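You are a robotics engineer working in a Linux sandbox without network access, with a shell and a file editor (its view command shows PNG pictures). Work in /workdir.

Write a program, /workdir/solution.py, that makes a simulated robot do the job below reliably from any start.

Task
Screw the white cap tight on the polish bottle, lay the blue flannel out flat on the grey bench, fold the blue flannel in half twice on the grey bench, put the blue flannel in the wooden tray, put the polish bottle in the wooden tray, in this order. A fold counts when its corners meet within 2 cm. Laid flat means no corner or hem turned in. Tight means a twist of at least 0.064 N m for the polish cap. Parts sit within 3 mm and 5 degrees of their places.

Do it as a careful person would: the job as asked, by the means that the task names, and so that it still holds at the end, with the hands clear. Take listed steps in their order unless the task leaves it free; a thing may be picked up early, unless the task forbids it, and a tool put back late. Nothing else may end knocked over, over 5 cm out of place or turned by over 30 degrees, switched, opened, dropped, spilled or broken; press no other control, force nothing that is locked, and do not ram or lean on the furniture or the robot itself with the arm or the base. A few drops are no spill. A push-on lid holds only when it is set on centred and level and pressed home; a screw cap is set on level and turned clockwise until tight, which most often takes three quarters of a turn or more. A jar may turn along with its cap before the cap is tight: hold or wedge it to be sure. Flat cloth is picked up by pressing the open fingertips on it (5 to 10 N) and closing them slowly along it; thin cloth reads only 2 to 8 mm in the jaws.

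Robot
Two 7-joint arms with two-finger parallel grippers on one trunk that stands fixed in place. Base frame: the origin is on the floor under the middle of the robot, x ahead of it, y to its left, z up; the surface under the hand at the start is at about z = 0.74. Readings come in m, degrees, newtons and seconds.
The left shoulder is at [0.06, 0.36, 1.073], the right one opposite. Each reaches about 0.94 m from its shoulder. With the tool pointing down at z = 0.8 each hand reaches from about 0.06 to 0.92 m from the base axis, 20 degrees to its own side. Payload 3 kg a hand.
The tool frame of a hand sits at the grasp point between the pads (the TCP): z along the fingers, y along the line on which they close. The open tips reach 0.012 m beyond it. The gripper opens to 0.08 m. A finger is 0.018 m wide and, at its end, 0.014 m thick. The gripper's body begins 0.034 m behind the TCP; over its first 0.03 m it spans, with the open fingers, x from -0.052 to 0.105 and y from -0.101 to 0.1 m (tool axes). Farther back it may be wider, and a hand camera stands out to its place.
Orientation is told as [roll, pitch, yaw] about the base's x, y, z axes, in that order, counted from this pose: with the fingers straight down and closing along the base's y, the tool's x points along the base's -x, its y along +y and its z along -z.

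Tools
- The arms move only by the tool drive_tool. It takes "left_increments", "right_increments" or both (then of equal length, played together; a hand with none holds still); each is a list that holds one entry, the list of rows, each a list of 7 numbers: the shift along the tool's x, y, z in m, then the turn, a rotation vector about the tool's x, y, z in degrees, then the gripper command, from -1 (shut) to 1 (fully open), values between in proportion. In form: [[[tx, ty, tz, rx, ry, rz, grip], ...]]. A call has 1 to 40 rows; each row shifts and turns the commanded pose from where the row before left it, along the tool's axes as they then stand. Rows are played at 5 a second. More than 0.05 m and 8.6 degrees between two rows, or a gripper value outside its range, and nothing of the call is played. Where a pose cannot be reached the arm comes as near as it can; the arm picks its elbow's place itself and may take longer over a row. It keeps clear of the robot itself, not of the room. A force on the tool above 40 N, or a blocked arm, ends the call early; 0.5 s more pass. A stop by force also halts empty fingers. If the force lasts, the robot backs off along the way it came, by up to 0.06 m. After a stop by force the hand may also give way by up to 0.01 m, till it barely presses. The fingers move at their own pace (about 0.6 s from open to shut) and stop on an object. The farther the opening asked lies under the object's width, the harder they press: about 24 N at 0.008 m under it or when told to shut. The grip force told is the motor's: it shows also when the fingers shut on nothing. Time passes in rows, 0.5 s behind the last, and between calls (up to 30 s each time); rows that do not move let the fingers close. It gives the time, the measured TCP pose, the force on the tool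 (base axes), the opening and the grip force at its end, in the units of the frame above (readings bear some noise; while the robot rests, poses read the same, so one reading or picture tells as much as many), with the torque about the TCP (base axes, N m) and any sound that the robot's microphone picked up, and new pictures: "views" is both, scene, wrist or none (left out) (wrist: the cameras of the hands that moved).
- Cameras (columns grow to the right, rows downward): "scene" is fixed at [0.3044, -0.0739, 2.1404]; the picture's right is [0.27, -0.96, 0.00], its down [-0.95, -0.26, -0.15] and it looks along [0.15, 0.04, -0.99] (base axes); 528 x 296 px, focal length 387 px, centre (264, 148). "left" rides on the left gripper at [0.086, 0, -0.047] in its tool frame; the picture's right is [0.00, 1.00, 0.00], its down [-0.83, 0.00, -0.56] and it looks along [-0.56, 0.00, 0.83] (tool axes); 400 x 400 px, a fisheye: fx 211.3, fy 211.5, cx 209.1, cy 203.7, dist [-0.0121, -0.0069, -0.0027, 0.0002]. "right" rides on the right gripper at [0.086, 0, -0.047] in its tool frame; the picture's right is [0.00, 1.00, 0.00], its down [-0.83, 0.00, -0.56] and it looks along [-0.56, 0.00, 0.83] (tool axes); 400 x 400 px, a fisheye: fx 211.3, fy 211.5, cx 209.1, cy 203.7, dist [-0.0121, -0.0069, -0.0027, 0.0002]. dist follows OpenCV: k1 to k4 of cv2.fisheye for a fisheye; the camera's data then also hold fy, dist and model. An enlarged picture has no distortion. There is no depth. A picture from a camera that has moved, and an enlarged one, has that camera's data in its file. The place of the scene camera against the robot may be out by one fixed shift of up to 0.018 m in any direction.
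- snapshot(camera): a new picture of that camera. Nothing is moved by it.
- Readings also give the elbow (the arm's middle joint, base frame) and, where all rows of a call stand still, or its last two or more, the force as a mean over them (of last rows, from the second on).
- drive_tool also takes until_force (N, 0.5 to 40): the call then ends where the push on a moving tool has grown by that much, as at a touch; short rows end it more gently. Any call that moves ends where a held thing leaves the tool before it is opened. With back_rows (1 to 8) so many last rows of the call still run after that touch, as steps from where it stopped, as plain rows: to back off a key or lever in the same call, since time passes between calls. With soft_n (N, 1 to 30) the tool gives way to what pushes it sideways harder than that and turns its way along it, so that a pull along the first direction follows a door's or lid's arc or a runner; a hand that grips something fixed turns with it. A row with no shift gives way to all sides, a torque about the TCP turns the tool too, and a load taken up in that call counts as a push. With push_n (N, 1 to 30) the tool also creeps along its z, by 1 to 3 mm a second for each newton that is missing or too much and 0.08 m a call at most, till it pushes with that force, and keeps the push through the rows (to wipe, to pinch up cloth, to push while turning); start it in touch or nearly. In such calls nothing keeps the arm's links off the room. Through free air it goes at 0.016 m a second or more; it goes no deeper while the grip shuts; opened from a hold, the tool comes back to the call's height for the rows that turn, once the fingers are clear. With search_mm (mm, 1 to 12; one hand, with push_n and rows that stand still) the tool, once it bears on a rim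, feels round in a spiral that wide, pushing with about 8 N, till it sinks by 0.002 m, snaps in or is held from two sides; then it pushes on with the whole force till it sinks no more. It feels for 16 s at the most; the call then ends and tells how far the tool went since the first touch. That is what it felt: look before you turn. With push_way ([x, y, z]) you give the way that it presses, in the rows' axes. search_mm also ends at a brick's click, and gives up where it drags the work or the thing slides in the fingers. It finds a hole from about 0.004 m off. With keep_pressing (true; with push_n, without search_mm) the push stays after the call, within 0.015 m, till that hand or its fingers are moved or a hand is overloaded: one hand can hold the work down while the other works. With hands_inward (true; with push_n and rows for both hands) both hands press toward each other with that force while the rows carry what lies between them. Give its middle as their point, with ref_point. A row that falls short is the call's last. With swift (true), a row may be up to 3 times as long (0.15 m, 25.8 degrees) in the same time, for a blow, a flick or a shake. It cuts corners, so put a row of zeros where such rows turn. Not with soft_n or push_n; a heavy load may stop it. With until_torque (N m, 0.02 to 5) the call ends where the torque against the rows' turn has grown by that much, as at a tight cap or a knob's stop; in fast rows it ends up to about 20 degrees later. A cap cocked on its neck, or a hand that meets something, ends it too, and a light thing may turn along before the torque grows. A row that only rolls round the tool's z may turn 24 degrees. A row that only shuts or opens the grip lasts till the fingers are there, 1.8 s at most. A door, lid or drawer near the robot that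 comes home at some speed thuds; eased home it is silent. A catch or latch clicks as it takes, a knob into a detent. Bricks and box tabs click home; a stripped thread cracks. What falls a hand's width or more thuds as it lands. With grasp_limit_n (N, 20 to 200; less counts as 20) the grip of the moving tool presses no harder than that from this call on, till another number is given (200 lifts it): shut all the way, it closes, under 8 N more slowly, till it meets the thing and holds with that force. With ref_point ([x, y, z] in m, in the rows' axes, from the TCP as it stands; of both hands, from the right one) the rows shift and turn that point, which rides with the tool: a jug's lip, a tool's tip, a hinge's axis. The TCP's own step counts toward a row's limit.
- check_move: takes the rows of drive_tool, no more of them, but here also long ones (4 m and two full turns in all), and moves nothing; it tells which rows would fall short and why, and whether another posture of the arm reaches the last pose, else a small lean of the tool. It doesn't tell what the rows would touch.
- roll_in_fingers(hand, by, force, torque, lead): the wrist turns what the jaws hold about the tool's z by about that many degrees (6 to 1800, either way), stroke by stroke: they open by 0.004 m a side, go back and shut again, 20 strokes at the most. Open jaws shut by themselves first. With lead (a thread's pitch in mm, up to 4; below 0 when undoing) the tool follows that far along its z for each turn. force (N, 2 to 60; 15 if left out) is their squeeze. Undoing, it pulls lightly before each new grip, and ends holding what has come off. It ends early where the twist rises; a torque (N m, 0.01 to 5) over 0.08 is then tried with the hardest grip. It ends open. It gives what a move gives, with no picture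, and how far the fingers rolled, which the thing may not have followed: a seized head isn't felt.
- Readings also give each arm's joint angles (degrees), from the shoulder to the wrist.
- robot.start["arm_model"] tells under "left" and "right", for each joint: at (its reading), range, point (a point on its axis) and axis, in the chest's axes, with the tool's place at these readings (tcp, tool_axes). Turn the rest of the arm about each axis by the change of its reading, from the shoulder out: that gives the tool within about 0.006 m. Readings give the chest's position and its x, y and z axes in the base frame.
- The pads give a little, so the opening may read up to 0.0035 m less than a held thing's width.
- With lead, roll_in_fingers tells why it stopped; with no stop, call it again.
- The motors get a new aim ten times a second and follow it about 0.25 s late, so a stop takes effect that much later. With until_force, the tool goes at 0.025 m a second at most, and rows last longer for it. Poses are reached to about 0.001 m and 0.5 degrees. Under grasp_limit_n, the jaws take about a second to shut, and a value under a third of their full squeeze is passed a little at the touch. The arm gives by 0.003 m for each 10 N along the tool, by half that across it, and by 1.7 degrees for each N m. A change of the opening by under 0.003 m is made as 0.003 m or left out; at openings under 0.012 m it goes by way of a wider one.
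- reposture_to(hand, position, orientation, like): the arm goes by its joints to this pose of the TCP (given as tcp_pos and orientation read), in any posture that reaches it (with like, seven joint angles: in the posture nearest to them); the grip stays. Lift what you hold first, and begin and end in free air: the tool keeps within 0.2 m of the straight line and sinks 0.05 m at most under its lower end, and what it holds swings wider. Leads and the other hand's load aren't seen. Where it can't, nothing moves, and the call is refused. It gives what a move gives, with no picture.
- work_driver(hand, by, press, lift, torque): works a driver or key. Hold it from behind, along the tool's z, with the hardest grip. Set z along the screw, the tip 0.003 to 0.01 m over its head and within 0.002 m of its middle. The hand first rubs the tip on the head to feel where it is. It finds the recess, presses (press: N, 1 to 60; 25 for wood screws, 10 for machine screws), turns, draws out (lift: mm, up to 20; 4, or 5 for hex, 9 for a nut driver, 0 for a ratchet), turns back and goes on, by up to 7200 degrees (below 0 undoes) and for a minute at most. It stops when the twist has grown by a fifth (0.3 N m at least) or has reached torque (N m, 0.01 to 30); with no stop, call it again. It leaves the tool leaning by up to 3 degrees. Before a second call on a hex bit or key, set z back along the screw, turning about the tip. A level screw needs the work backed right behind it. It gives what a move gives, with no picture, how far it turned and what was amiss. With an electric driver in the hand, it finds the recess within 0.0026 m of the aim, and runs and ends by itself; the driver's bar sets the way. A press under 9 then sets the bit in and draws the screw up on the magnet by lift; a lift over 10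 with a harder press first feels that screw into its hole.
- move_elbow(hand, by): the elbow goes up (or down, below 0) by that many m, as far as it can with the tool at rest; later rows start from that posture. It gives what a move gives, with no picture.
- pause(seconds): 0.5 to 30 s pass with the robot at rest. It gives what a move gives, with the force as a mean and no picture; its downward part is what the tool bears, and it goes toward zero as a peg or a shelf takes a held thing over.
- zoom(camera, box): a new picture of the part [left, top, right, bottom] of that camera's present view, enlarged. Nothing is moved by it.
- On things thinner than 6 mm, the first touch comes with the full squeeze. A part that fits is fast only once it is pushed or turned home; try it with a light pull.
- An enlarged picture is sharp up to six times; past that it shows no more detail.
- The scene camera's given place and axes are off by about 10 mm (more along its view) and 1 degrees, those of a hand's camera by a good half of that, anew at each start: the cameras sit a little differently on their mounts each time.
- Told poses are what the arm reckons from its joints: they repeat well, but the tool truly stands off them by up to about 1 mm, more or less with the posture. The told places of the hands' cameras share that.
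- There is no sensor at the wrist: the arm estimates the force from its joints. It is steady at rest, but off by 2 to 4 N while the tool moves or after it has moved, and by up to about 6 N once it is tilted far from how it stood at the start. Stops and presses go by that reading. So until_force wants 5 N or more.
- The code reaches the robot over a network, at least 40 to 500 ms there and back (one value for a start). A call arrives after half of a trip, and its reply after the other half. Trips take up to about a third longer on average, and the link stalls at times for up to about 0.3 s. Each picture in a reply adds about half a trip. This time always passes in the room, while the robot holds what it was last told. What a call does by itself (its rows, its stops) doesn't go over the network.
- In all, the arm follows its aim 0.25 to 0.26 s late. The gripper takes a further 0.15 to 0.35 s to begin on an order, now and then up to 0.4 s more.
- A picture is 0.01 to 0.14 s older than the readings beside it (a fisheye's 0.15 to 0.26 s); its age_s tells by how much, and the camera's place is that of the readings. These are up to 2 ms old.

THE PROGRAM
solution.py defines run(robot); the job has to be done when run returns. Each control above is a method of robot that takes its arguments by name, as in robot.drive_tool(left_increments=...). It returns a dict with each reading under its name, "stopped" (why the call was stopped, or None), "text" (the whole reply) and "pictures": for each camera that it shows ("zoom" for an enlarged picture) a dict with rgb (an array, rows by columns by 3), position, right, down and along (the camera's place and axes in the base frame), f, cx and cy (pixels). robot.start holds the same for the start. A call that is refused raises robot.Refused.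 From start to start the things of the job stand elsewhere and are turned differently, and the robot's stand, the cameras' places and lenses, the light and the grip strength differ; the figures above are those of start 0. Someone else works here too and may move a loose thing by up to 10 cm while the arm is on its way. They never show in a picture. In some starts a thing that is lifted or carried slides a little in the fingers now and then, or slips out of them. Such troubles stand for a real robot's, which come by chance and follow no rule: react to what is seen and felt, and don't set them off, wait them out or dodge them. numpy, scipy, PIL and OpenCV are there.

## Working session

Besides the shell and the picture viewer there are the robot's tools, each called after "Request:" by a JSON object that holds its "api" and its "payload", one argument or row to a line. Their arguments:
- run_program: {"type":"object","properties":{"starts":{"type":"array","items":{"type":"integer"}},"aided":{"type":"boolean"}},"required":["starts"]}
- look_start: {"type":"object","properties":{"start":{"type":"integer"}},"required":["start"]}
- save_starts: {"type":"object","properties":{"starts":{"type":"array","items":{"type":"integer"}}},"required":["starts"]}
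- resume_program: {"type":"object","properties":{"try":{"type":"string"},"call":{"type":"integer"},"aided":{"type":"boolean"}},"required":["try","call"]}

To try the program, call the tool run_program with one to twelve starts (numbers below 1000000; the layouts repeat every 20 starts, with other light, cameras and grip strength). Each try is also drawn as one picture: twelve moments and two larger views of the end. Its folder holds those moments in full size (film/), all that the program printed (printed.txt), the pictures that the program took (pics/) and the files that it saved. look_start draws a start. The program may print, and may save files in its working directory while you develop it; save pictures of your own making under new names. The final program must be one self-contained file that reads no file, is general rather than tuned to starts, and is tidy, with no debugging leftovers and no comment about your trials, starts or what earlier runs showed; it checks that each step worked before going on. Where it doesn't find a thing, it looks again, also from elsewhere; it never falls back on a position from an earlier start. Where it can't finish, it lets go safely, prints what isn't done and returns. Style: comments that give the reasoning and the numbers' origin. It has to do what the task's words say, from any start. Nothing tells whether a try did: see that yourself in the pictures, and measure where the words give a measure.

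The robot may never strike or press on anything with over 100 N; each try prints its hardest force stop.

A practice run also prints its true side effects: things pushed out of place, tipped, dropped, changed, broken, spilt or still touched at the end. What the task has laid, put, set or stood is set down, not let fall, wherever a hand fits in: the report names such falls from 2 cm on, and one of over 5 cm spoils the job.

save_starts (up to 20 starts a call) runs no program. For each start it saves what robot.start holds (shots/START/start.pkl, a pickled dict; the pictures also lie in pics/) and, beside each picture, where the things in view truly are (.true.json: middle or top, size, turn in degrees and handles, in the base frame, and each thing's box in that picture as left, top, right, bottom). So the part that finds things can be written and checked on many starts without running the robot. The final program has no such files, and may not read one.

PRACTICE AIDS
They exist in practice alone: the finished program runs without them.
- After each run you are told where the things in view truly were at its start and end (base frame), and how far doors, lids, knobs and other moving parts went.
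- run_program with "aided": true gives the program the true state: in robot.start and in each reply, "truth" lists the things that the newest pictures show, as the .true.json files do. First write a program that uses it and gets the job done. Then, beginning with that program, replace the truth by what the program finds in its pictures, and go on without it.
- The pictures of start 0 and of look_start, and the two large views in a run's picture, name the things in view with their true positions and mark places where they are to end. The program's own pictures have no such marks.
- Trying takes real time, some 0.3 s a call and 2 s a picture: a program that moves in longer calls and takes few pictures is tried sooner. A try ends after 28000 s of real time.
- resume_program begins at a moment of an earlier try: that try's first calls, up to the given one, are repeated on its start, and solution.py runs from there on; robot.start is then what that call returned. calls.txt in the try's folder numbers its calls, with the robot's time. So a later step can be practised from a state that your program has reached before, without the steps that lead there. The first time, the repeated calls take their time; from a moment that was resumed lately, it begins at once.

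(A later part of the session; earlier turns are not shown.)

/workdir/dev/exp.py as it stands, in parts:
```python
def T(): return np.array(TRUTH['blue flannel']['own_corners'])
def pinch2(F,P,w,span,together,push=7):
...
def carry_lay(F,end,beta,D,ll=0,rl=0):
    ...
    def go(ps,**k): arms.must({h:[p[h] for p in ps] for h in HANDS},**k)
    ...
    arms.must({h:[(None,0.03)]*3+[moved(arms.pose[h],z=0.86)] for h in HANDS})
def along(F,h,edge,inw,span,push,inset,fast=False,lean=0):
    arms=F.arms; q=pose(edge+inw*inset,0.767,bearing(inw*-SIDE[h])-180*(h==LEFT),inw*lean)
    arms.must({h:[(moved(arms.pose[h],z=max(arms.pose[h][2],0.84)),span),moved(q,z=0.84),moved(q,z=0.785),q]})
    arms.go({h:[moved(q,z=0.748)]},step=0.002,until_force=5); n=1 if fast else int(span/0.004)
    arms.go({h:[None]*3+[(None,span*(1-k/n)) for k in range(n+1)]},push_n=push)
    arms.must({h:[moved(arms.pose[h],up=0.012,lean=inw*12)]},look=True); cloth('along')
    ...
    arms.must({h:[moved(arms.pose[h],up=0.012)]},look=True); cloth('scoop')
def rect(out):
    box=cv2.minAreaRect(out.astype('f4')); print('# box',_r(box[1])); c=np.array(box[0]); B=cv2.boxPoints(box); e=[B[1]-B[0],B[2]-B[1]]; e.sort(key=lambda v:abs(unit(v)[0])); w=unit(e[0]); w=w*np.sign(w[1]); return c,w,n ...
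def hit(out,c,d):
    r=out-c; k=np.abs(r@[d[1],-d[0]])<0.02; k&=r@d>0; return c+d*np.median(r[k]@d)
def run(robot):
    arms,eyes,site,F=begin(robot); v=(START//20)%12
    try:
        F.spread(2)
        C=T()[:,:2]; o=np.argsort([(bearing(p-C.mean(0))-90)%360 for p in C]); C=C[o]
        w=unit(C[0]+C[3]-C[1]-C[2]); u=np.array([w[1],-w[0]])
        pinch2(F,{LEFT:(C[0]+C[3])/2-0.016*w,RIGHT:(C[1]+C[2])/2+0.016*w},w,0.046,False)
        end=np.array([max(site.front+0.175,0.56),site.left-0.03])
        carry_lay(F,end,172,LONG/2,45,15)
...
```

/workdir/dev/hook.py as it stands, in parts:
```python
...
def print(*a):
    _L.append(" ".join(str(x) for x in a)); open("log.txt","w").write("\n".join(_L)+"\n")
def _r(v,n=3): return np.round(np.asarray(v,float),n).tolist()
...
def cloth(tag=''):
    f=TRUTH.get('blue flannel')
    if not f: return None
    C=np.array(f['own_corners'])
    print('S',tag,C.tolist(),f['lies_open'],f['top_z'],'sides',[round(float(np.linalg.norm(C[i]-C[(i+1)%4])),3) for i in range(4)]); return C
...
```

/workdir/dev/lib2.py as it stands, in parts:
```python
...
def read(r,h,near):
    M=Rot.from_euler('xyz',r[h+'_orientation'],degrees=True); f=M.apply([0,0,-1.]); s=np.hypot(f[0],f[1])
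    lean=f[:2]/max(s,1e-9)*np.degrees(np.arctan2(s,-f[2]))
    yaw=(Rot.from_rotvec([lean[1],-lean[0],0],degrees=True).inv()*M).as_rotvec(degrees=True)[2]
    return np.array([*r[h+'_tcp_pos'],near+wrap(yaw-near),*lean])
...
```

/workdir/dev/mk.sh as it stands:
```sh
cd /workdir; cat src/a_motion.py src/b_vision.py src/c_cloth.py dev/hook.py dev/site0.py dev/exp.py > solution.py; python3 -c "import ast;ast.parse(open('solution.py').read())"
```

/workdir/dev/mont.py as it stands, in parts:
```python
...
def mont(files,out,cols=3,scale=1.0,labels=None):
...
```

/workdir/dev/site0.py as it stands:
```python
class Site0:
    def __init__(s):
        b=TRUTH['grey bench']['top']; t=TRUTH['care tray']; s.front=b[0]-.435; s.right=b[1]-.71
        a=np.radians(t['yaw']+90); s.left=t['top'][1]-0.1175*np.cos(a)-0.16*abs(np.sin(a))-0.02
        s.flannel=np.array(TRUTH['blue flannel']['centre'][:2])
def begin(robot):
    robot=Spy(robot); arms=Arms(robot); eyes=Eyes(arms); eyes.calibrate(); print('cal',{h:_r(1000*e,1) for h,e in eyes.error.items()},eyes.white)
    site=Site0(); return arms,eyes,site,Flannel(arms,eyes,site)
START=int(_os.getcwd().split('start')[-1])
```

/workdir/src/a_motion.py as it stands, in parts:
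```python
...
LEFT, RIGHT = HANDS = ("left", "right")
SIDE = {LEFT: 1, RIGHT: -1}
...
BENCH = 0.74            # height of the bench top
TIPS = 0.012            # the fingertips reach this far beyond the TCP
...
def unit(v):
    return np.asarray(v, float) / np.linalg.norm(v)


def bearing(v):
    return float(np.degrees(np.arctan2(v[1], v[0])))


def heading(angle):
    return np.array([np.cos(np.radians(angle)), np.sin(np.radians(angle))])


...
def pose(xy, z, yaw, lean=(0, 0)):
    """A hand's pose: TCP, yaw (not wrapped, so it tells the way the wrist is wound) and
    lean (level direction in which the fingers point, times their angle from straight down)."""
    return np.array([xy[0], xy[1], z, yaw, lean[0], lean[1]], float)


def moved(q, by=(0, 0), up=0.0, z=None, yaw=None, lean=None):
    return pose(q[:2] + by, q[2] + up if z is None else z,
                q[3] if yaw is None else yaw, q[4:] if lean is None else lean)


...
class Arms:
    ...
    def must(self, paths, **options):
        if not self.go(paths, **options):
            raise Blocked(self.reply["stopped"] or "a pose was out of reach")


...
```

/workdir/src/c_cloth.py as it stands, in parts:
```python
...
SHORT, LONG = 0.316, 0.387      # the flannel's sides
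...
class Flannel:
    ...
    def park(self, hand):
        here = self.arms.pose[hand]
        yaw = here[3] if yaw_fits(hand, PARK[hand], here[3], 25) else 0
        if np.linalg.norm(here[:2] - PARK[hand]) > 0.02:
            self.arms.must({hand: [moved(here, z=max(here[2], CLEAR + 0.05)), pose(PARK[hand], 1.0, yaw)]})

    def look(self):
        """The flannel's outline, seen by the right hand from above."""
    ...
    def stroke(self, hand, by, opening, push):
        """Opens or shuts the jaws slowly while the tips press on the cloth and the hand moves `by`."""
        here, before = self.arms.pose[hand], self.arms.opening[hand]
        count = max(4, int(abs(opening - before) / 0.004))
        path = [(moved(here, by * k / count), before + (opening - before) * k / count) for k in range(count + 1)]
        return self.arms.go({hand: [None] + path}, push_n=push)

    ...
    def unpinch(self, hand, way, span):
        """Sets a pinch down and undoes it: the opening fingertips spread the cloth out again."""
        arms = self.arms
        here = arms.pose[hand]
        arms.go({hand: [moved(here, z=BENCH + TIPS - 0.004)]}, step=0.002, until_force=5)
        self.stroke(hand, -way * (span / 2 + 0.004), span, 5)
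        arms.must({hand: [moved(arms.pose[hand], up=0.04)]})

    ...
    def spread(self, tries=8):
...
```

```bash
cd /workdir; python3 - <<'E'
s=open('src/c_cloth.py').read()
old=s[s.index('        here = arms.pose[hand]\n        arms.go({hand: [moved(here, z=BENCH + TIPS - 0.004)]}, step=0.002, until_force=5)'):s.index('        arms.must({hand: [moved(arms.pose[hand], up=0.04)]})')]
new='''        # coming down inward turns the dangling tip outward, so that it isn't tucked under
        here = moved(arms.pose[hand], way * 0.012, z=BENCH + TIPS + 0.004)
        arms.must({hand: [here]}, step=0.005)
        arms.go({hand: [moved(here, z=BENCH + TIPS - 0.004)]}, step=0.002, until_force=5)
        self.stroke(hand, -way * (span / 2 + 0.016), span, 5)
'''
s=s.replace(old,new); open('src/c_cloth.py','w').write(s)
e=open('dev/exp.py').read()
e=e[:e.index('def along(')]+e[e.index('def rect('):e.index('def run(')]+'''
def sscoop(F,h,edge,inw,yaw,o,out,lean,push=7,share=1.0,side=(0,0)):
    """outer pad's face starts `out` outside the edge; the inner finger stays still"""
    arms=F.arms; sn=np.sin(np.radians(lean)); z=BENCH+TIPS+(o/2+0.014)*sn
    q=pose(edge+inw*(o/2-out-0.012*sn),z+0.014,yaw,inw*lean+side)
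    arms.must({h:[(moved(arms.pose[h],z=max(arms.pose[h][2],0.84)),o),moved(arms.pose[h],z=max(arms.pose[h][2],0.84),yaw=yaw),moved(q,z=0.84),moved(q,z=z+0.035),q]})
    arms.go({h:[moved(q,z=z-0.008)]},step=0.002,until_force=5); n=int(o/0.004); p=arms.pose[h]
    arms.go({h:[None]*2+[(moved(p,inw*share*o/2*k/n,up=-o/2*sn*k/n),o*(1-k/n)) for k in range(n+1)]},push_n=push,look=True)
    pin=arms.pose[h][:2].copy()
    arms.must({h:[moved(arms.pose[h],up=0.02,lean=side)]},look=True); cloth('scoop'); return pin
def run(robot):
    arms,eyes,site,F=begin(robot); v=(START//20)%12
    try:
        try: F.spread(1)
        except Failed: F.look(); cloth('flat')
        C=T()[:,:2]; o=np.argsort([(bearing(p-C.mean(0))-90)%360 for p in C]); C=C[o]
        w=unit(C[0]+C[3]-C[1]-C[2]); u=np.array([w[1],-w[0]])
        pinch2(F,{LEFT:(C[0]+C[3])/2-0.016*w,RIGHT:(C[1]+C[2])/2+0.016*w},w,0.046,False)
        end=np.array([max(site.front+0.175,0.56),site.left-0.03])
        carry_lay(F,end,172,LONG/2,45,15)
        F.middle=end-0.09*heading(82); F.radius=0.21; out=F.look(); C=cloth('fold1')[:,:2]
        c,w,u=rect(out); R=hit(out,c,-w); L=hit(out,c,w)
        e,o,outside,lean,push,share=[(1,.045,.004,2,7,1),(1,.045,.004,0,7,1),(1,.036,-.005,2,7,1),(1,.055,.004,2,7,1),(1,.045,.004,4,10,1),(1,.036,-.005,0,10,1),
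            (1,.045,-.012,0,15,1),(1,.045,.004,2,7,.5),(-1,.045,.004,2,7,1),(-1,.045,.004,0,10,1),(-1,.055,.004,4,7,1),(-1,.045,-.012,0,15,1)][v]
        print('# variant',e,o,outside,lean,push,share)
        base={RIGHT:R+w*0.022,LEFT:L-w*0.02}; tgt={}; pin={}
        def hit1(p,d):
            r=out-p; k=(np.abs(r@[d[1],-d[0]])<0.008)&(r@d>0); return p+d*np.median(r[k]@d)
        for h in (RIGHT,LEFT):
            edge=hit1(base[h],e*u); pin[h]=sscoop(F,h,edge,-e*u,bearing(w)-180*(h==LEFT),o,outside,lean,push,share,w*10*-SIDE[h])
            d=o-outside; tgt[h]=hit1(base[h],-e*u)+e*u*(d-0.004); print('# ',h,'edge',_r(edge),'pin',_r(pin[h]),'target',_r(tgt[h]))
        P={h:arms.pose[h].copy() for h in HANDS}
        arms.must({h:[pose(P[h][:2]+(tgt[h]-P[h][:2])*s,z,P[h][3],P[h][4:]) for s,z in [(.2,.805),(.4,.84),(.5,.845),(.6,.84),(.85,.795),(1,.766)]] for h in HANDS},step=0.02,look=True); cloth('down')
        arms.must({h:[(moved(arms.pose[h],-e*u*0.025*k/4),0.05*k/4) for k in range(1,5)]+[None]*2 for h in HANDS},look=True); cloth('open')
        arms.must({h:[moved(arms.pose[h],z=0.86)] for h in HANDS})
        F.middle=c-e*u*0.07; F.radius=0.16; out=F.look(); C=cloth('fold2')
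        if np.linalg.norm(C[:,None]-C[None],axis=-1).max()>0.08: return
        F.park(RIGHT)
        c,w,u=rect(out); o,lean=[(.04,7),(.05,6),(.06,5)][v%3]; print('# scoop',o,lean)
        sscoop(F,LEFT,hit(out,c,e*u),-e*u,bearing(w)-180,o,0.005,lean)
        t=TRUTH['care tray']; a=heading(t['yaw']+90); near=np.array(t['top'][:2])-a*0.155; D=0.17-o*0.7
        s=near+a*(0.02 if e>0 else 0.21); top=0.745+TIPS+D+0.01; P=arms.pose[LEFT]; yaw=bearing(a)-90
        arms.must({LEFT:[moved(P,-e*u*0.06,z=0.85),moved(P,-e*u*0.10,z=top+0.04)]},step=0.025,look=True); cloth('hang')
        arms.must({LEFT:[pose(s,top+0.04,yaw)]+[pose(s+e*a*x,z,yaw) for x,z in [(0,top),(0.35*D,top-0.3*D),(0.8*D,top-0.72*D),(D+0.01,0.785),(D+0.02,0.77)]]},step=0.02,look=True); cloth('down')
        arms.must({LEFT:[(moved(arms.pose[LEFT],e*a*0.025*k/4),0.05*k/4) for k in range(1,5)]+[None]*2+[moved(arms.pose[LEFT],e*a*0.025,z=0.88)]})
        F.middle=near+a*0.1; out=F.look(); C=cloth('tray')
    except Failed as e: print('FAILED',e)
'''
open('dev/exp.py','w').write(e)
E
sh dev/mk.sh
```

```text
(no output)
```

Request:
{"api": "run_program", "payload": {
  "starts": [14,34,54,74,94,114,134,154,174,194,214,234],
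  "aided": true
}}

```text
start 14: the program ran to its end; ended at 147 s after 57 calls; force stops 0; side effects: care flannel is still touched; picture: runs/027_start14/film.png
truly, at the start (base frame, m): polish bottle middle [0.339, -0.012, 0.792], turned -171.0 degrees; polish cap middle [0.35, 0.172, 0.748], turned 135.0 degrees; blue flannel middle [0.538, -0.293, 0.763], its own corners [[0.432, -0.298, 0.742], [0.521, -0.297, 0.741], [0.703, -0.276, 0.741], [0.468, -0.177, 0.741]], 30% lying open; grey bench top [0.695, 0.168, 0.74], turned -90.0 degrees; care tray top [0.559, 0.051, 0.745], turned -82.0 degrees; wooden tray middle [0.559, 0.051, 0.752], turned -82.0 degrees; black power plug middle [0.463, 0.238, 0.745], turned -170.0 degrees; white power plug middle [0.413, 0.231, 0.745], turned -168.0 degrees; orange patch plug middle [0.363, 0.272, 0.746], turned -160.0 degrees; white power lead middle [0.413, 0.34, 0.742]; black power lead middle [0.463, 0.39, 0.742]; orange patch lead middle [0.363, 0.375, 0.743]; blue patch plug middle [0.313, 0.355, 0.746], turned -162.0 degrees
truly, at the end (base frame, m): polish bottle middle [0.339, -0.012, 0.792], turned -171.0 degrees; blue flannel middle [0.55, -0.221, 0.745], its own corners [[0.381, -0.301, 0.741], [0.658, -0.319, 0.776], [0.665, -0.315, 0.753], [0.392, -0.288, 0.741]], 48% lying open; grey bench top [0.695, 0.168, 0.74], turned -90.0 degrees; care tray top [0.559, 0.051, 0.745], turned -82.0 degrees; wooden tray middle [0.559, 0.051, 0.752], turned -82.0 degrees; string stock case middle [1.025, -0.325, 0.8], turned -96.0 degrees; yellow wire reel middle [1.045, -0.065, 0.765], turned -90.0 degrees; red wire reel middle [1.015, 0.035, 0.765], turned -90.0 degrees; pickup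 ring middle [0.745, -0.698, 0.744], turned -87.0 degrees; tailpiece middle [0.625, -0.715, 0.747], turned -94.0 degrees; silver pickup middle [0.86, -0.7, 0.752], turned -93.0 degrees

start 34: the program ran to its end; ended at 160 s after 57 calls; force stops 0; side effects: care flannel is still touched; picture: runs/027_start34/film.png
truly, at the start (base frame, m): polish bottle middle [0.339, -0.012, 0.792], turned -171.0 degrees; polish cap middle [0.35, 0.171, 0.748], turned 135.0 degrees; blue flannel middle [0.538, -0.293, 0.763], its own corners [[0.432, -0.298, 0.742], [0.521, -0.297, 0.741], [0.703, -0.276, 0.741], [0.468, -0.177, 0.741]], 30% lying open; grey bench top [0.695, 0.168, 0.74], turned -90.0 degrees; care tray top [0.559, 0.051, 0.745], turned -82.0 degrees; wooden tray middle [0.559, 0.051, 0.752], turned -82.0 degrees; black power plug middle [0.463, 0.238, 0.745], turned -170.0 degrees; white power plug middle [0.413, 0.231, 0.745], turned -168.0 degrees; black power lead middle [0.463, 0.39, 0.742]; white power lead middle [0.413, 0.34, 0.742]; wiring chart middle [0.834, 0.535, 0.948], turned -90.0 degrees; orange patch plug middle [0.363, 0.272, 0.746], turned -160.0 degrees; pedalboard middle [0.606, 0.535, 0.78], turned -90.0 degrees; orange patch lead middle [0.363, 0.375, 0.743]; white power plug middle [0.413, 0.449, 0.745], turned -167.0 degrees
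truly, at the end (base frame, m): polish bottle middle [0.339, -0.012, 0.792], turned -171.0 degrees; blue flannel middle [0.55, -0.219, 0.743], its own corners [[0.379, -0.293, 0.742], [0.654, -0.329, 0.759], [0.697, -0.326, 0.741], [0.386, -0.291, 0.741]], 51% lying open; grey bench top [0.695, 0.168, 0.74], turned -90.0 degrees; care tray top [0.559, 0.051, 0.745], turned -83.0 degrees; wooden tray middle [0.559, 0.051, 0.752], turned -83.0 degrees; string stock case middle [1.025, -0.325, 0.8], turned -96.0 degrees; yellow wire reel middle [1.045, -0.065, 0.765], turned -90.0 degrees; red wire reel middle [1.015, 0.035, 0.765], turned -90.0 degrees; pickup ring middle [0.745, -0.698, 0.744], turned -87.0 degrees; tailpiece middle [0.625, -0.715, 0.747], turned -94.0 degrees; silver pickup middle [0.86, -0.7, 0.752], turned -93.0 degrees

start 54: the program ran to its end; ended at 172 s after 66 calls; force stops 0; side effects: none; picture: runs/027_start54/film.png
truly, at the start (base frame, m): polish bottle middle [0.339, -0.012, 0.792], turned -171.0 degrees; polish cap middle [0.35, 0.172, 0.748], turned 135.0 degrees; blue flannel middle [0.538, -0.293, 0.763], its own corners [[0.432, -0.298, 0.742], [0.521, -0.297, 0.741], [0.703, -0.276, 0.741], [0.468, -0.177, 0.741]], 30% lying open; grey bench top [0.695, 0.168, 0.74], turned -90.0 degrees; care tray top [0.559, 0.051, 0.745], turned -82.0 degrees; wooden tray middle [0.559, 0.051, 0.752], turned -82.0 degrees; black power plug middle [0.463, 0.238, 0.745], turned -170.0 degrees; white power plug middle [0.413, 0.231, 0.745], turned -168.0 degrees; white power lead middle [0.413, 0.34, 0.742]; black power lead middle [0.463, 0.39, 0.742]; orange patch plug middle [0.363, 0.272, 0.746], turned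 -160.0 degrees
truly, at the end (base frame, m): polish bottle middle [0.339, -0.012, 0.792], turned -171.0 degrees; polish cap middle [0.35, 0.172, 0.748], turned 135.0 degrees; blue flannel middle [0.504, -0.232, 0.745], its own corners [[0.374, -0.303, 0.741], [0.421, -0.285, 0.755], [0.683, -0.334, 0.741], [0.377, -0.285, 0.741]], 41% lying open; grey bench top [0.695, 0.168, 0.74], turned -90.0 degrees; care tray top [0.559, 0.051, 0.745], turned -82.0 degrees; orange patch plug middle [0.363, 0.272, 0.746], turned -160.0 degrees; white power lead middle [0.413, 0.34, 0.742]; orange patch lead middle [0.363, 0.375, 0.743]; blue patch plug middle [0.313, 0.355, 0.746], turned -162.0 degrees; black power lead middle [0.463, 0.39, 0.742]; pedalboard middle [0.606, 0.535, 0.78], turned -90.0 degrees; wooden tray middle [0.559, 0.051, 0.752], turned -82.0 degrees; black power lead middle [0.413, 0.68, 0.742]; orange patch lead middle [0.363, 0.695, 0.743]

start 74: the program ran to its end; ended at 175 s after 57 calls; force stops 0; side effects: care flannel is still touched; picture: runs/027_start74/film.png
truly, at the start (base frame, m): polish bottle middle [0.339, -0.012, 0.792], turned -171.0 degrees; polish cap middle [0.35, 0.172, 0.748], turned 135.0 degrees; blue flannel middle [0.538, -0.293, 0.763], its own corners [[0.432, -0.298, 0.742], [0.521, -0.297, 0.741], [0.703, -0.276, 0.741], [0.468, -0.177, 0.741]], 30% lying open; grey bench top [0.695, 0.168, 0.74], turned -90.0 degrees; care tray top [0.559, 0.051, 0.745], turned -82.0 degrees; black power plug middle [0.463, 0.238, 0.745], turned -170.0 degrees; white power plug middle [0.413, 0.231, 0.745], turned -168.0 degrees; white power lead middle [0.413, 0.34, 0.742]; orange patch plug middle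 [0.363, 0.272, 0.746], turned -160.0 degrees; black power lead middle [0.463, 0.39, 0.742]; wooden tray middle [0.559, 0.051, 0.752], turned -82.0 degrees; orange patch lead middle [0.363, 0.375, 0.743]; blue patch plug middle [0.313, 0.355, 0.746], turned -162.0 degrees; white power plug middle [0.413, 0.449, 0.745], turned -167.0 degrees; orange patch plug middle [0.363, 0.478, 0.746], turned -160.0 degrees; pedalboard middle [0.606, 0.535, 0.78], turned -90.0 degrees
truly, at the end (base frame, m): polish bottle middle [0.339, -0.012, 0.792], turned -171.0 degrees; polish cap middle [0.35, 0.172, 0.748], turned 135.0 degrees; blue flannel middle [0.548, -0.223, 0.744], its own corners [[0.381, -0.303, 0.743], [0.654, -0.326, 0.777], [0.661, -0.313, 0.754], [0.39, -0.292, 0.741]], 48% lying open; grey bench top [0.695, 0.168, 0.74], turned -90.0 degrees; care tray top [0.559, 0.051, 0.745], turned -83.0 degrees; wooden tray middle [0.559, 0.051, 0.752], turned -83.0 degrees; string stock case middle [1.025, -0.325, 0.8], turned -96.0 degrees; yellow wire reel middle [1.045, -0.065, 0.765], turned -90.0 degrees; red wire reel middle [1.015, 0.035, 0.765], turned -90.0 degrees; pickup ring middle [0.745, -0.698, 0.744], turned -87.0 degrees; tailpiece middle [0.625, -0.715, 0.747], turned -94.0 degrees; silver pickup middle [0.86, -0.7, 0.752], turned -93.0 degrees

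start 94: the program ran to its end; ended at 141 s after 57 calls; force stops 0; side effects: care flannel is still touched; picture: runs/027_start94/film.png
truly, at the start (base frame, m): polish bottle middle [0.339, -0.012, 0.792], turned -171.0 degrees; polish cap middle [0.35, 0.172, 0.748], turned 135.0 degrees; blue flannel middle [0.538, -0.293, 0.763], its own corners [[0.432, -0.298, 0.742], [0.521, -0.297, 0.741], [0.703, -0.276, 0.741], [0.468, -0.177, 0.741]], 30% lying open; grey bench top [0.695, 0.168, 0.74], turned -90.0 degrees; care tray top [0.559, 0.051, 0.745], turned -82.0 degrees; wooden tray middle [0.559, 0.051, 0.752], turned -82.0 degrees; black power plug middle [0.463, 0.238, 0.745], turned -170.0 degrees; white power plug middle [0.413, 0.231, 0.745], turned -168.0 degrees; orange patch plug middle [0.363, 0.272, 0.746], turned -160.0 degrees; white power lead middle [0.413, 0.34, 0.742]; black power lead middle [0.463, 0.39, 0.742]; orange patch lead middle [0.363, 0.375, 0.743]; blue patch plug middle [0.313, 0.355, 0.746], turned -162.0 degrees
truly, at the end (base frame, m): polish bottle middle [0.339, -0.012, 0.792], turned -171.0 degrees; polish cap middle [0.35, 0.172, 0.748], turned 135.0 degrees; blue flannel middle [0.547, -0.221, 0.743], its own corners [[0.377, -0.296, 0.742], [0.653, -0.329, 0.758], [0.686, -0.329, 0.741], [0.383, -0.29, 0.741]], 49% lying open; care tray top [0.559, 0.052, 0.745], turned -83.0 degrees; wooden tray middle [0.559, 0.052, 0.752], turned -83.0 degrees; string stock case middle [1.025, -0.325, 0.8], turned -96.0 degrees; yellow wire reel middle [1.045, -0.065, 0.765], turned -90.0 degrees; red wire reel middle [1.015, 0.035, 0.765], turned -90.0 degrees; pickup ring middle [0.745, -0.698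, 0.744], turned -87.0 degrees; tailpiece middle [0.625, -0.715, 0.747], turned -94.0 degrees; silver pickup middle [0.86, -0.7, 0.752], turned -93.0 degrees

start 114: the program ran to its end; ended at 146 s after 57 calls; force stops 0; side effects: care flannel is still touched; picture: runs/027_start114/film.png
truly, at the start (base frame, m): polish bottle middle [0.339, -0.012, 0.792], turned -171.0 degrees; polish cap middle [0.35, 0.172, 0.748], turned 135.0 degrees; blue flannel middle [0.538, -0.293, 0.763], its own corners [[0.432, -0.298, 0.742], [0.521, -0.297, 0.741], [0.703, -0.276, 0.741], [0.468, -0.177, 0.741]], 30% lying open; grey bench top [0.695, 0.168, 0.74], turned -90.0 degrees; care tray top [0.559, 0.051, 0.745], turned -82.0 degrees; wooden tray middle [0.559, 0.051, 0.752], turned -82.0 degrees; black power plug middle [0.463, 0.238, 0.745], turned -170.0 degrees; white power plug middle [0.413, 0.231, 0.745], turned -168.0 degrees; white power lead middle [0.413, 0.34, 0.742]; orange patch plug middle [0.363, 0.272, 0.746], turned -160.0 degrees; black power lead middle [0.463, 0.39, 0.742]; orange patch lead middle [0.363, 0.375, 0.743]
truly, at the end (base frame, m): polish bottle middle [0.339, -0.012, 0.792], turned -171.0 degrees; blue flannel middle [0.548, -0.218, 0.743], its own corners [[0.375, -0.29, 0.742], [0.652, -0.328, 0.758], [0.695, -0.329, 0.741], [0.384, -0.288, 0.741]], 51% lying open; care tray top [0.559, 0.051, 0.745], turned -82.0 degrees; wooden tray middle [0.559, 0.051, 0.752], turned -82.0 degrees; string stock case middle [1.025, -0.325, 0.8], turned -96.0 degrees; yellow wire reel middle [1.045, -0.065, 0.765], turned -90.0 degrees; red wire reel middle [1.015, 0.035, 0.765], turned -90.0 degrees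; pickup ring middle [0.745, -0.698, 0.744], turned -87.0 degrees; tailpiece middle [0.625, -0.715, 0.747], turned -94.0 degrees; silver pickup middle [0.86, -0.7, 0.752], turned -93.0 degrees

start 134: the program ran to its end; ended at 146 s after 57 calls; force stops 0; side effects: care flannel is still touched; picture: runs/027_start134/film.png
truly, at the start (base frame, m): polish bottle middle [0.339, -0.012, 0.792], turned -171.0 degrees; polish cap middle [0.35, 0.171, 0.748], turned 135.0 degrees; blue flannel middle [0.538, -0.293, 0.763], its own corners [[0.432, -0.298, 0.742], [0.521, -0.297, 0.741], [0.703, -0.276, 0.741], [0.468, -0.177, 0.741]], 30% lying open; grey bench top [0.695, 0.168, 0.74], turned -90.0 degrees; care tray top [0.559, 0.051, 0.745], turned -82.0 degrees; black power plug middle [0.463, 0.238, 0.745], turned -170.0 degrees; wiring chart middle [0.834, 0.535, 0.948], turned -90.0 degrees; wooden tray middle [0.559, 0.051, 0.752], turned -82.0 degrees; white power plug middle [0.413, 0.231, 0.745], turned -168.0 degrees; black power lead middle [0.463, 0.39, 0.742]; white power lead middle [0.413, 0.34, 0.742]; pedalboard middle [0.606, 0.535, 0.78], turned -90.0 degrees; orange patch plug middle [0.363, 0.272, 0.746], turned -160.0 degrees
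truly, at the end (base frame, m): polish bottle middle [0.339, -0.012, 0.792], turned -171.0 degrees; blue flannel middle [0.542, -0.219, 0.744], its own corners [[0.368, -0.28, 0.744], [0.651, -0.323, 0.761], [0.653, -0.322, 0.741], [0.405, -0.293, 0.758]], 48% lying open; grey bench top [0.695, 0.168, 0.74], turned -90.0 degrees; care tray top [0.559, 0.051, 0.745], turned -82.0 degrees; wooden tray middle [0.559, 0.051, 0.752], turned -82.0 degrees; string stock case middle [1.025, -0.325, 0.8], turned -96.0 degrees; yellow wire reel middle [1.045, -0.065, 0.765], turned -90.0 degrees; red wire reel middle [1.015, 0.035, 0.765], turned -90.0 degrees; pickup ring middle [0.745, -0.698, 0.744], turned -87.0 degrees; tailpiece middle [0.625, -0.715, 0.747], turned -94.0 degrees

start 154: the program ran to its end; ended at 154 s after 57 calls; force stops 0; side effects: care flannel is still touched; picture: runs/027_start154/film.png
truly, at the start (base frame, m): polish bottle middle [0.339, -0.012, 0.792], turned -171.0 degrees; polish cap middle [0.35, 0.172, 0.748], turned 135.0 degrees; blue flannel middle [0.538, -0.293, 0.763], its own corners [[0.432, -0.298, 0.742], [0.521, -0.297, 0.741], [0.703, -0.276, 0.741], [0.468, -0.177, 0.741]], 30% lying open; grey bench top [0.695, 0.168, 0.74], turned -90.0 degrees; care tray top [0.559, 0.051, 0.745], turned -82.0 degrees; wooden tray middle [0.559, 0.051, 0.752], turned -82.0 degrees; black power plug middle [0.463, 0.238, 0.745], turned -170.0 degrees; white power plug middle [0.413, 0.231, 0.745], turned -168.0 degrees; orange patch plug middle [0.363, 0.272, 0.746], turned -160.0 degrees; white power lead middle [0.413, 0.34, 0.742]; black power lead middle [0.463, 0.39, 0.742]; orange patch lead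 middle [0.363, 0.375, 0.743]
truly, at the end (base frame, m): polish bottle middle [0.339, -0.012, 0.792], turned -171.0 degrees; blue flannel middle [0.555, -0.226, 0.744], its own corners [[0.387, -0.306, 0.742], [0.668, -0.327, 0.784], [0.672, -0.323, 0.755], [0.393, -0.298, 0.741]], 49% lying open; care tray top [0.559, 0.051, 0.745], turned -82.0 degrees; wooden tray middle [0.559, 0.051, 0.752], turned -82.0 degrees; string stock case middle [1.025, -0.325, 0.8], turned -96.0 degrees; yellow wire reel middle [1.045, -0.065, 0.765], turned -90.0 degrees; red wire reel middle [1.015, 0.035, 0.765], turned -90.0 degrees; pickup ring middle [0.745, -0.698, 0.744], turned -87.0 degrees; tailpiece middle [0.625, -0.715, 0.747], turned -94.0 degrees; silver pickup middle [0.86, -0.7, 0.752], turned -93.0 degrees

start 174: the program ran to its end; ended at 154 s after 62 calls; force stops 0; side effects: care flannel is still touched; picture: runs/027_start174/film.png
truly, at the start (base frame, m): polish bottle middle [0.339, -0.012, 0.792], turned -171.0 degrees; polish cap middle [0.35, 0.172, 0.748], turned 135.0 degrees; blue flannel middle [0.538, -0.293, 0.763], its own corners [[0.432, -0.298, 0.742], [0.521, -0.297, 0.741], [0.703, -0.276, 0.741], [0.468, -0.177, 0.741]], 30% lying open; grey bench top [0.695, 0.168, 0.74], turned -90.0 degrees; care tray top [0.559, 0.051, 0.745], turned -82.0 degrees; black power plug middle [0.463, 0.238, 0.745], turned -170.0 degrees; wooden tray middle [0.559, 0.051, 0.752], turned -82.0 degrees; white power plug middle [0.413, 0.231, 0.745], turned -168.0 degrees; orange patch plug middle [0.363, 0.272, 0.746], turned -160.0 degrees; white power lead middle [0.413, 0.34, 0.742]; black power lead middle [0.463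, 0.39, 0.742]; orange patch lead middle [0.363, 0.375, 0.743]; blue patch plug middle [0.313, 0.355, 0.746], turned -162.0 degrees; white power plug middle [0.413, 0.449, 0.745], turned -167.0 degrees
truly, at the end (base frame, m): polish bottle middle [0.339, -0.012, 0.792], turned -171.0 degrees; blue flannel middle [0.622, -0.225, 0.745], its own corners [[0.677, -0.334, 0.763], [0.684, -0.342, 0.741], [0.695, -0.334, 0.741], [0.509, -0.184, 0.741]], 30% lying open; grey bench top [0.695, 0.168, 0.74], turned -90.0 degrees; care tray top [0.559, 0.052, 0.745], turned -83.0 degrees; wooden tray middle [0.559, 0.052, 0.752], turned -83.0 degrees; string stock case middle [1.025, -0.325, 0.8], turned -96.0 degrees; yellow wire reel middle [1.045, -0.065, 0.765], turned -90.0 degrees; red wire reel middle [1.015, 0.035, 0.765], turned -90.0 degrees; pickup ring middle [0.745, -0.698, 0.744], turned -87.0 degrees; tailpiece middle [0.625, -0.715, 0.747], turned -94.0 degrees

start 194: the program ran to its end; ended at 143 s after 57 calls; force stops 1, the hardest at 40 N; side effects: none; picture: runs/027_start194/film.png
truly, at the start (base frame, m): polish bottle middle [0.339, -0.012, 0.792], turned -171.0 degrees; polish cap middle [0.35, 0.172, 0.748], turned 135.0 degrees; blue flannel middle [0.538, -0.293, 0.763], its own corners [[0.432, -0.298, 0.742], [0.521, -0.297, 0.741], [0.703, -0.276, 0.741], [0.468, -0.177, 0.741]], 30% lying open; grey bench top [0.695, 0.168, 0.74], turned -90.0 degrees; care tray top [0.559, 0.051, 0.745], turned -82.0 degrees; black power plug middle [0.463, 0.238, 0.745], turned -170.0 degrees; wooden tray middle [0.559, 0.051, 0.752], turned -82.0 degrees; white power plug middle [0.413, 0.231, 0.745], turned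 -168.0 degrees; orange patch plug middle [0.363, 0.272, 0.746], turned -160.0 degrees; white power lead middle [0.413, 0.34, 0.742]; black power lead middle [0.463, 0.39, 0.742]; orange patch lead middle [0.363, 0.375, 0.743]; blue patch plug middle [0.313, 0.355, 0.746], turned -162.0 degrees; white power plug middle [0.413, 0.449, 0.745], turned -167.0 degrees
truly, at the end (base frame, m): polish bottle middle [0.339, -0.012, 0.792], turned -171.0 degrees; polish cap middle [0.35, 0.172, 0.748], turned 135.0 degrees; blue flannel middle [0.541, -0.219, 0.742], its own corners [[0.371, -0.282, 0.742], [0.672, -0.332, 0.743], [0.696, -0.327, 0.743], [0.4, -0.29, 0.756]], 52% lying open; grey bench top [0.695, 0.168, 0.74], turned -90.0 degrees; care tray top [0.559, 0.051, 0.745], turned -82.0 degrees; wooden tray middle [0.559, 0.051, 0.752], turned -82.0 degrees; orange patch plug middle [0.363, 0.272, 0.746], turned -160.0 degrees

start 214: the program ran to its end; ended at 155 s after 63 calls; force stops 0; side effects: none; picture: runs/027_start214/film.png
truly, at the start (base frame, m): polish bottle middle [0.339, -0.012, 0.792], turned -171.0 degrees; polish cap middle [0.35, 0.171, 0.748], turned 135.0 degrees; blue flannel middle [0.538, -0.293, 0.763], its own corners [[0.432, -0.298, 0.742], [0.521, -0.297, 0.741], [0.703, -0.276, 0.741], [0.468, -0.177, 0.741]], 30% lying open; grey bench top [0.695, 0.168, 0.74], turned -90.0 degrees; care tray top [0.559, 0.051, 0.745], turned -82.0 degrees; black power plug middle [0.463, 0.238, 0.745], turned -170.0 degrees; white power plug middle [0.413, 0.231, 0.745], turned -168.0 degrees; white power lead middle [0.413, 0.34, 0.742]; orange patch plug middle [0.363, 0.272, 0.746], turned -160.0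 degrees; wooden tray middle [0.559, 0.051, 0.752], turned -82.0 degrees; black power lead middle [0.463, 0.39, 0.742]; orange patch lead middle [0.363, 0.375, 0.743]; white power plug middle [0.413, 0.449, 0.745], turned -167.0 degrees; blue patch plug middle [0.313, 0.355, 0.746], turned -162.0 degrees; pedalboard middle [0.606, 0.535, 0.78], turned -90.0 degrees; orange patch plug middle [0.363, 0.478, 0.746], turned -160.0 degrees
truly, at the end (base frame, m): polish bottle middle [0.339, -0.012, 0.792], turned -171.0 degrees; blue flannel middle [0.615, -0.229, 0.746], its own corners [[0.666, -0.337, 0.76], [0.689, -0.332, 0.743], [0.699, -0.325, 0.741], [0.508, -0.207, 0.741]], 29% lying open; grey bench top [0.695, 0.168, 0.74], turned -90.0 degrees; care tray top [0.559, 0.051, 0.745], turned -82.0 degrees; wooden tray middle [0.559, 0.051, 0.752], turned -82.0 degrees; string stock case middle [1.025, -0.325, 0.8], turned -96.0 degrees; yellow wire reel middle [1.045, -0.065, 0.765], turned -90.0 degrees; red wire reel middle [1.015, 0.035, 0.765], turned -90.0 degrees; pickup ring middle [0.745, -0.698, 0.744], turned -87.0 degrees; tailpiece middle [0.625, -0.715, 0.747], turned -94.0 degrees; silver pickup middle [0.86, -0.7, 0.752], turned -93.0 degrees

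start 234: the program ran to its end; ended at 165 s after 66 calls; force stops 1, the hardest at 40 N; side effects: none; picture: runs/027_start234/film.png
truly, at the start (base frame, m): polish bottle middle [0.339, -0.012, 0.792], turned -171.0 degrees; polish cap middle [0.35, 0.171, 0.748], turned 135.0 degrees; blue flannel middle [0.538, -0.293, 0.763], its own corners [[0.432, -0.298, 0.742], [0.521, -0.297, 0.741], [0.703, -0.276, 0.741], [0.468, -0.177, 0.741]], 30% lying open; grey bench top [0.695, 0.168, 0.74], turned -90.0 degrees; care tray top [0.559, 0.051, 0.745], turned -82.0 degrees; wooden tray middle [0.559, 0.051, 0.752], turned -82.0 degrees; black power plug middle [0.463, 0.238, 0.745], turned -170.0 degrees; white power plug middle [0.413, 0.231, 0.745], turned -168.0 degrees; white power lead middle [0.413, 0.34, 0.742]; black power lead middle [0.463, 0.39, 0.742]; orange patch plug middle [0.363, 0.272, 0.746], turned -160.0 degrees
truly, at the end (base frame, m): polish bottle middle [0.339, -0.012, 0.792], turned -171.0 degrees; polish cap middle [0.35, 0.171, 0.748], turned 135.0 degrees; blue flannel middle [0.618, -0.226, 0.746], its own corners [[0.623, -0.331, 0.745], [0.692, -0.336, 0.742], [0.701, -0.33, 0.741], [0.508, -0.205, 0.741]], 29% lying open; grey bench top [0.695, 0.168, 0.74], turned -90.0 degrees; care tray top [0.559, 0.051, 0.745], turned -83.0 degrees; orange patch plug middle [0.363, 0.272, 0.746], turned -160.0 degrees; white power lead middle [0.413, 0.34, 0.742]; orange patch lead middle [0.363, 0.375, 0.743]; blue patch plug middle [0.313, 0.355, 0.746], turned -162.0 degrees; white power plug middle [0.413, 0.231, 0.745], turned -168.0 degrees; blue patch lead middle [0.313, 0.535, 0.743]; pedalboard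 middle [0.606, 0.535, 0.78], turned -90.0 degrees; wooden tray middle [0.559, 0.051, 0.752], turned -83.0 degrees; black power lead middle [0.413, 0.68, 0.742]; orange patch lead middle [0.363, 0.695, 0.743]
```

```bash
cd /workdir; for s in 14 34 54 74 94 114 134 154 174 194 214 234; do echo "== $s"; grep -E "^(S flat|S fold|S scoop|S down|S open|S tray|# v|FAILED|flat\?)" runs/027_start$s/log.txt | grep -v "flat? 0.[23]" | sed 's/sides.*//; s/0\.//g' | cut -c1-150;  grep -E "sscoop" runs/027_start$s/log.txt | grep -oE " w[0-9.]+" | tr '\n' ' '; echo; done; tail -8 runs/027_start14/log.txt | cut -c1-400
```

```text
== 14
S flat [[28, -1, 741], [271, -412, 741], [662, -435, 747], [673, -129, 741]] 98 747 
S fold1 [[378, -298, 741], [691, -332, 741], [701, -321, 741], [389, -285, 741]] 51 759 
# variant 1 045 004 2 7 1
S scoop [[381, -301, 741], [658, -319, 776], [665, -315, 753], [392, -288, 741]] 48 779 
FAILED a pose was out of reach
 w44.7  w44.7  w2.9  w2.8  w44.7 
== 34
S flat [[28, -11, 741], [27, -424, 741], [664, -442, 746], [673, -132, 741]] 1.0 746 
S fold1 [[375, -288, 742], [686, -334, 742], [696, -325, 741], [382, -286, 741]] 51 756 
# variant 1 045 004 0 7 1
S scoop [[379, -293, 742], [654, -328, 759], [697, -326, 741], [386, -291, 741]] 51 774 
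FAILED a pose was out of reach
 w44.6  w44.9  w2.4  w2.4  w45.6 
== 54
S flat [[292, -107, 741], [273, -421, 741], [664, -45, 747], [681, -142, 742]] 99 747 
S fold1 [[375, -296, 741], [687, -334, 742], [696, -328, 741], [383, -286, 741]] 51 758 
# variant 1 036 -005 2 7 1
S scoop [[382, -305, 741], [658, -321, 745], [683, -333, 741], [384, -287, 741]] 5 77 
S scoop [[382, -305, 741], [658, -321, 745], [684, -333, 741], [384, -287, 741]] 5 77 
S down [[375, -298, 741], [424, -288, 745], [685, -333, 741], [379, -281, 741]] 41 776 
S open [[374, -303, 741], [424, -287, 749], [683, -334, 741], [377, -285, 741]] 41 775 
S fold2 [[374, -303, 741], [421, -285, 755], [683, -334, 741], [377, -285, 741]] 41 774 
 w35.7  w35.7  w2.7  w2.3  w35.9  w35.9  w35.9  w0.0 
== 74
S flat [[287, -11, 742], [276, -423, 741], [668, -446, 746], [676, -139, 741]] 99 749 
S fold1 [[378, -3, 742], [692, -333, 741], [699, -323, 741], [387, -29, 741]] 51 758 
# variant 1 055 004 2 7 1
S scoop [[381, -303, 743], [654, -326, 776], [66, -313, 753], [39, -292, 741]] 48 776 
FAILED a pose was out of reach
 w54.8  w54.8  w12.4  w12.4  w54.8 
== 94
S flat [[286, -109, 741], [277, -423, 741], [669, -441, 746], [678, -13, 741]] 1.0 747 
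S fold1 [[377, -296, 743], [689, -333, 742], [699, -324, 741], [383, -29, 741]] 51 757 
# variant 1 045 004 4 10 1
S scoop [[377, -296, 742], [653, -329, 758], [686, -329, 741], [383, -29, 741]] 49 772 
FAILED a pose was out of reach
 w45.4  w45.4  w2.4  w2.7  w44.8 
== 114
S flat [[284, -105, 741], [274, -418, 741], [667, -439, 747], [676, -128, 741]] 1.0 747 
S fold1 [[374, -29, 742], [686, -333, 743], [698, -327, 741], [384, -288, 741]] 51 758 
# variant 1 036 -005 0 10 1
S scoop [[375, -29, 742], [652, -328, 758], [695, -329, 741], [384, -288, 741]] 51 773 
FAILED a pose was out of reach
 w36.5  w34.2  w2.6  w2.6  w36.5 
== 134
S flat [[28, -103, 741], [275, -416, 741], [667, -432, 746], [656, -138, 741]] 1.0 747 
S fold1 [[363, -276, 745], [674, -331, 742], [7, -325, 743], [402, -29, 758]] 52 758 
# variant 1 045 -012 0 15 1
S scoop [[368, -28, 744], [65, -323, 761], [652, -322, 741], [405, -293, 758]] 48 772 
FAILED a pose was out of reach
 w45.4  w44.5  w6.7  w6.2  w44.5 
== 154
S flat [[283, -106, 741], [274, -419, 741], [667, -437, 746], [676, -125, 741]] 1.0 746 
S fold1 [[378, -298, 742], [689, -335, 742], [699, -328, 741], [384, -29, 741]] 51 757 
# variant 1 045 004 2 7 5
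S scoop [[387, -306, 742], [668, -327, 784], [672, -323, 755], [393, -298, 741]] 49 784 
FAILED a pose was out of reach
 w44.8  w44.8  w8.6  w8.2  w45.0 
== 174
S flat [[285, -104, 741], [272, -417, 741], [666, -439, 746], [677, -126, 741]] 1.0 746 
S fold1 [[376, -29, 742], [688, -335, 741], [7, -327, 741], [385, -287, 741]] 51 758 
# variant -1 045 004 2 7 1
S scoop [[417, -295, 76], [685, -336, 741], [696, -329, 741], [391, -287, 744]] 5 779 
S scoop [[417, -295, 76], [685, -336, 741], [696, -329, 741], [387, -278, 746]] 48 779 
S down [[66, -331, 753], [684, -342, 741], [695, -334, 741], [509, -184, 741]] 3 772 
FAILED a pose was out of reach
 w44.7  w44.5  w4.0  w2.9  w44.5  w44.5  w2.4  w2.4 
== 194
S flat [[29, -093, 741], [271, -407, 741], [662, -435, 746], [661, -145, 741]] 99 748 
S fold1 [[365, -277, 742], [675, -331, 744], [698, -327, 743], [395, -291, 754]] 52 756 
# variant -1 045 004 0 10 1
S scoop [[371, -282, 742], [672, -332, 743], [696, -327, 743], [4, -29, 756]] 52 757 
FAILED a pose was out of reach
 w45.2  w45.2  w0.0  w0.0  w44.4 
== 214
S flat [[282, -104, 741], [276, -417, 741], [669, -431, 748], [676, -126, 741]] 1.0 748 
S fold1 [[374, -293, 741], [686, -334, 742], [697, -327, 741], [386, -289, 741]] 51 758 
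# variant -1 055 004 4 7 1
S scoop [[422, -301, 762], [687, -334, 742], [697, -326, 741], [402, -295, 744]] 49 778 
S scoop [[422, -301, 762], [689, -331, 742], [699, -323, 741], [394, -285, 745]] 47 793 
S down [[644, -332, 753], [689, -332, 742], [699, -325, 741], [505, -211, 741]] 29 79 
S open [[666, -337, 76], [689, -332, 743], [699, -325, 741], [508, -207, 741]] 29 775 
FAILED a pose was out of reach
 w55.4  w55.4  w3.6  w2.6  w55.4  w55.4  w2.3  w2.0 
== 234
S flat [[279, -105, 741], [273, -418, 741], [666, -434, 747], [673, -125, 741]] 1.0 747 
S fold1 [[376, -298, 742], [688, -336, 742], [696, -33, 741], [385, -289, 741]] 51 757 
# variant -1 045 -012 0 15 1
S scoop [[426, -305, 76], [685, -337, 742], [694, -331, 741], [395, -288, 745]] 49 78 
S scoop [[426, -304, 76], [686, -335, 742], [695, -329, 741], [39, -284, 741]] 48 786 
S down [[636, -331, 75], [687, -337, 742], [696, -331, 741], [506, -205, 741]] 29 78 
S open [[622, -329, 746], [692, -336, 742], [701, -33, 741], [509, -205, 741]] 29 78 
S fold2 [[623, -331, 745], [692, -336, 742], [701, -33, 741], [508, -205, 741]] 29 785 
 w44.8  w44.8  w2.9  w2.9  w44.8  w44.8  w2.9  w2.9 
53 sscoop:705 t132+6.0(4) r[0.68, -0.315, 0.767][2, -10, 82] w44.7 F[0, 0, 1]  
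54 sscoop:706 t134+2.3(4) r[0.681, -0.314, 0.755][2, -10, 83] w44.7 F[2, -2, 1] stopped in row 9 (right hand): the force on the tool changed by as much as was asked; the commanded pose now l 
55 sscoop:707 t138+3.6(12) r[0.66, -0.312, 0.756][2, -10, 83] w2.9 F[2, 0, 6]  
56 sscoop:709 t139+1.1(4) r[0.658, -0.311, 0.772][0, -10, 83] w2.8 F[1, 0, -1]  
S scoop [[0.381, -0.301, 0.741], [0.658, -0.319, 0.776], [0.665, -0.315, 0.753], [0.392, -0.288, 0.741]] 0.48 0.779 sides [0.28, 0.024, 0.275, 0.017]
#  right edge [0.698, -0.316] pin [0.66, -0.312] target [0.415, -0.281]
57 sscoop:705 t147+7.9(22) l[0.686, -0.144, 0.846][-2, -10, -97] w44.7 F[1, 0, 0]  left hand out of reach, approached as far as the arm can: row 27 (row 27: the arm would meet the other arm; short by 0.022 m and 0.0 degrees)
FAILED a pose was out of reach
```

```bash
cd /workdir; cat > dev/pm.py <<'E'
# montage of wrist pictures taken by calls whose log line matches a pattern
import sys; sys.path.insert(0,'/workdir/dev')
import glob,re,cv2,os,numpy as np; from mont import mont
cols=int(sys.argv[1]); sc=float(sys.argv[2]); pat=sys.argv[3]; crop=eval('np.s_['+sys.argv[4]+']'); ims=[];L=[]
for g in sys.argv[5:]:
  sl=slice(None)
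  if '@' in g: g,s=g.split('@'); sl=eval('np.s_['+s+']')
  for f in sorted(glob.glob('/workdir/runs/'+g+'/log.txt')):
    d=os.path.dirname(f); got=[]
    for l in open(f):
        m=re.match(r'(\d+) (\S+)',l)
        if m and re.search(pat,l):
            for p in sorted(glob.glob(d+'/pics/%03d_*.png'%(int(m[1])+OFF(d) if 0 else int(m[1])))): got.append((p,m[1]))
    for p,n in got[sl]:
        ims.append(cv2.resize(cv2.imread(p)[crop],None,fx=sc,fy=sc,interpolation=cv2.INTER_CUBIC)); L.append(d.split('start')[-1]+' '+os.path.basename(p)[:5])
mont(ims,'/workdir/dev/m.png',cols,1,L)
E
ls runs/027_start14/pics | grep png | tail -8; tail -12 runs/027_start14/calls.txt | cut -c1-100; python3 dev/pm.py 6 1.5 'sscoop' '190:370,120:300' '027*@:2'
```

```text
059_left.png
059_right.png
060_left.png
060_right.png
067_right.png
068_zoom.png
072_right.png
073_right.png
46 110.0 s drive_tool
47 113.8 s drive_tool
48 118.1 s drive_tool
49 120.3 s drive_tool
50 123.5 s drive_tool
51 125.9 s drive_tool
52 126.0 s zoom
53 131.9 s drive_tool
54 134.2 s drive_tool
55 137.8 s drive_tool
56 138.9 s drive_tool
57 146.8 s drive_tool
```

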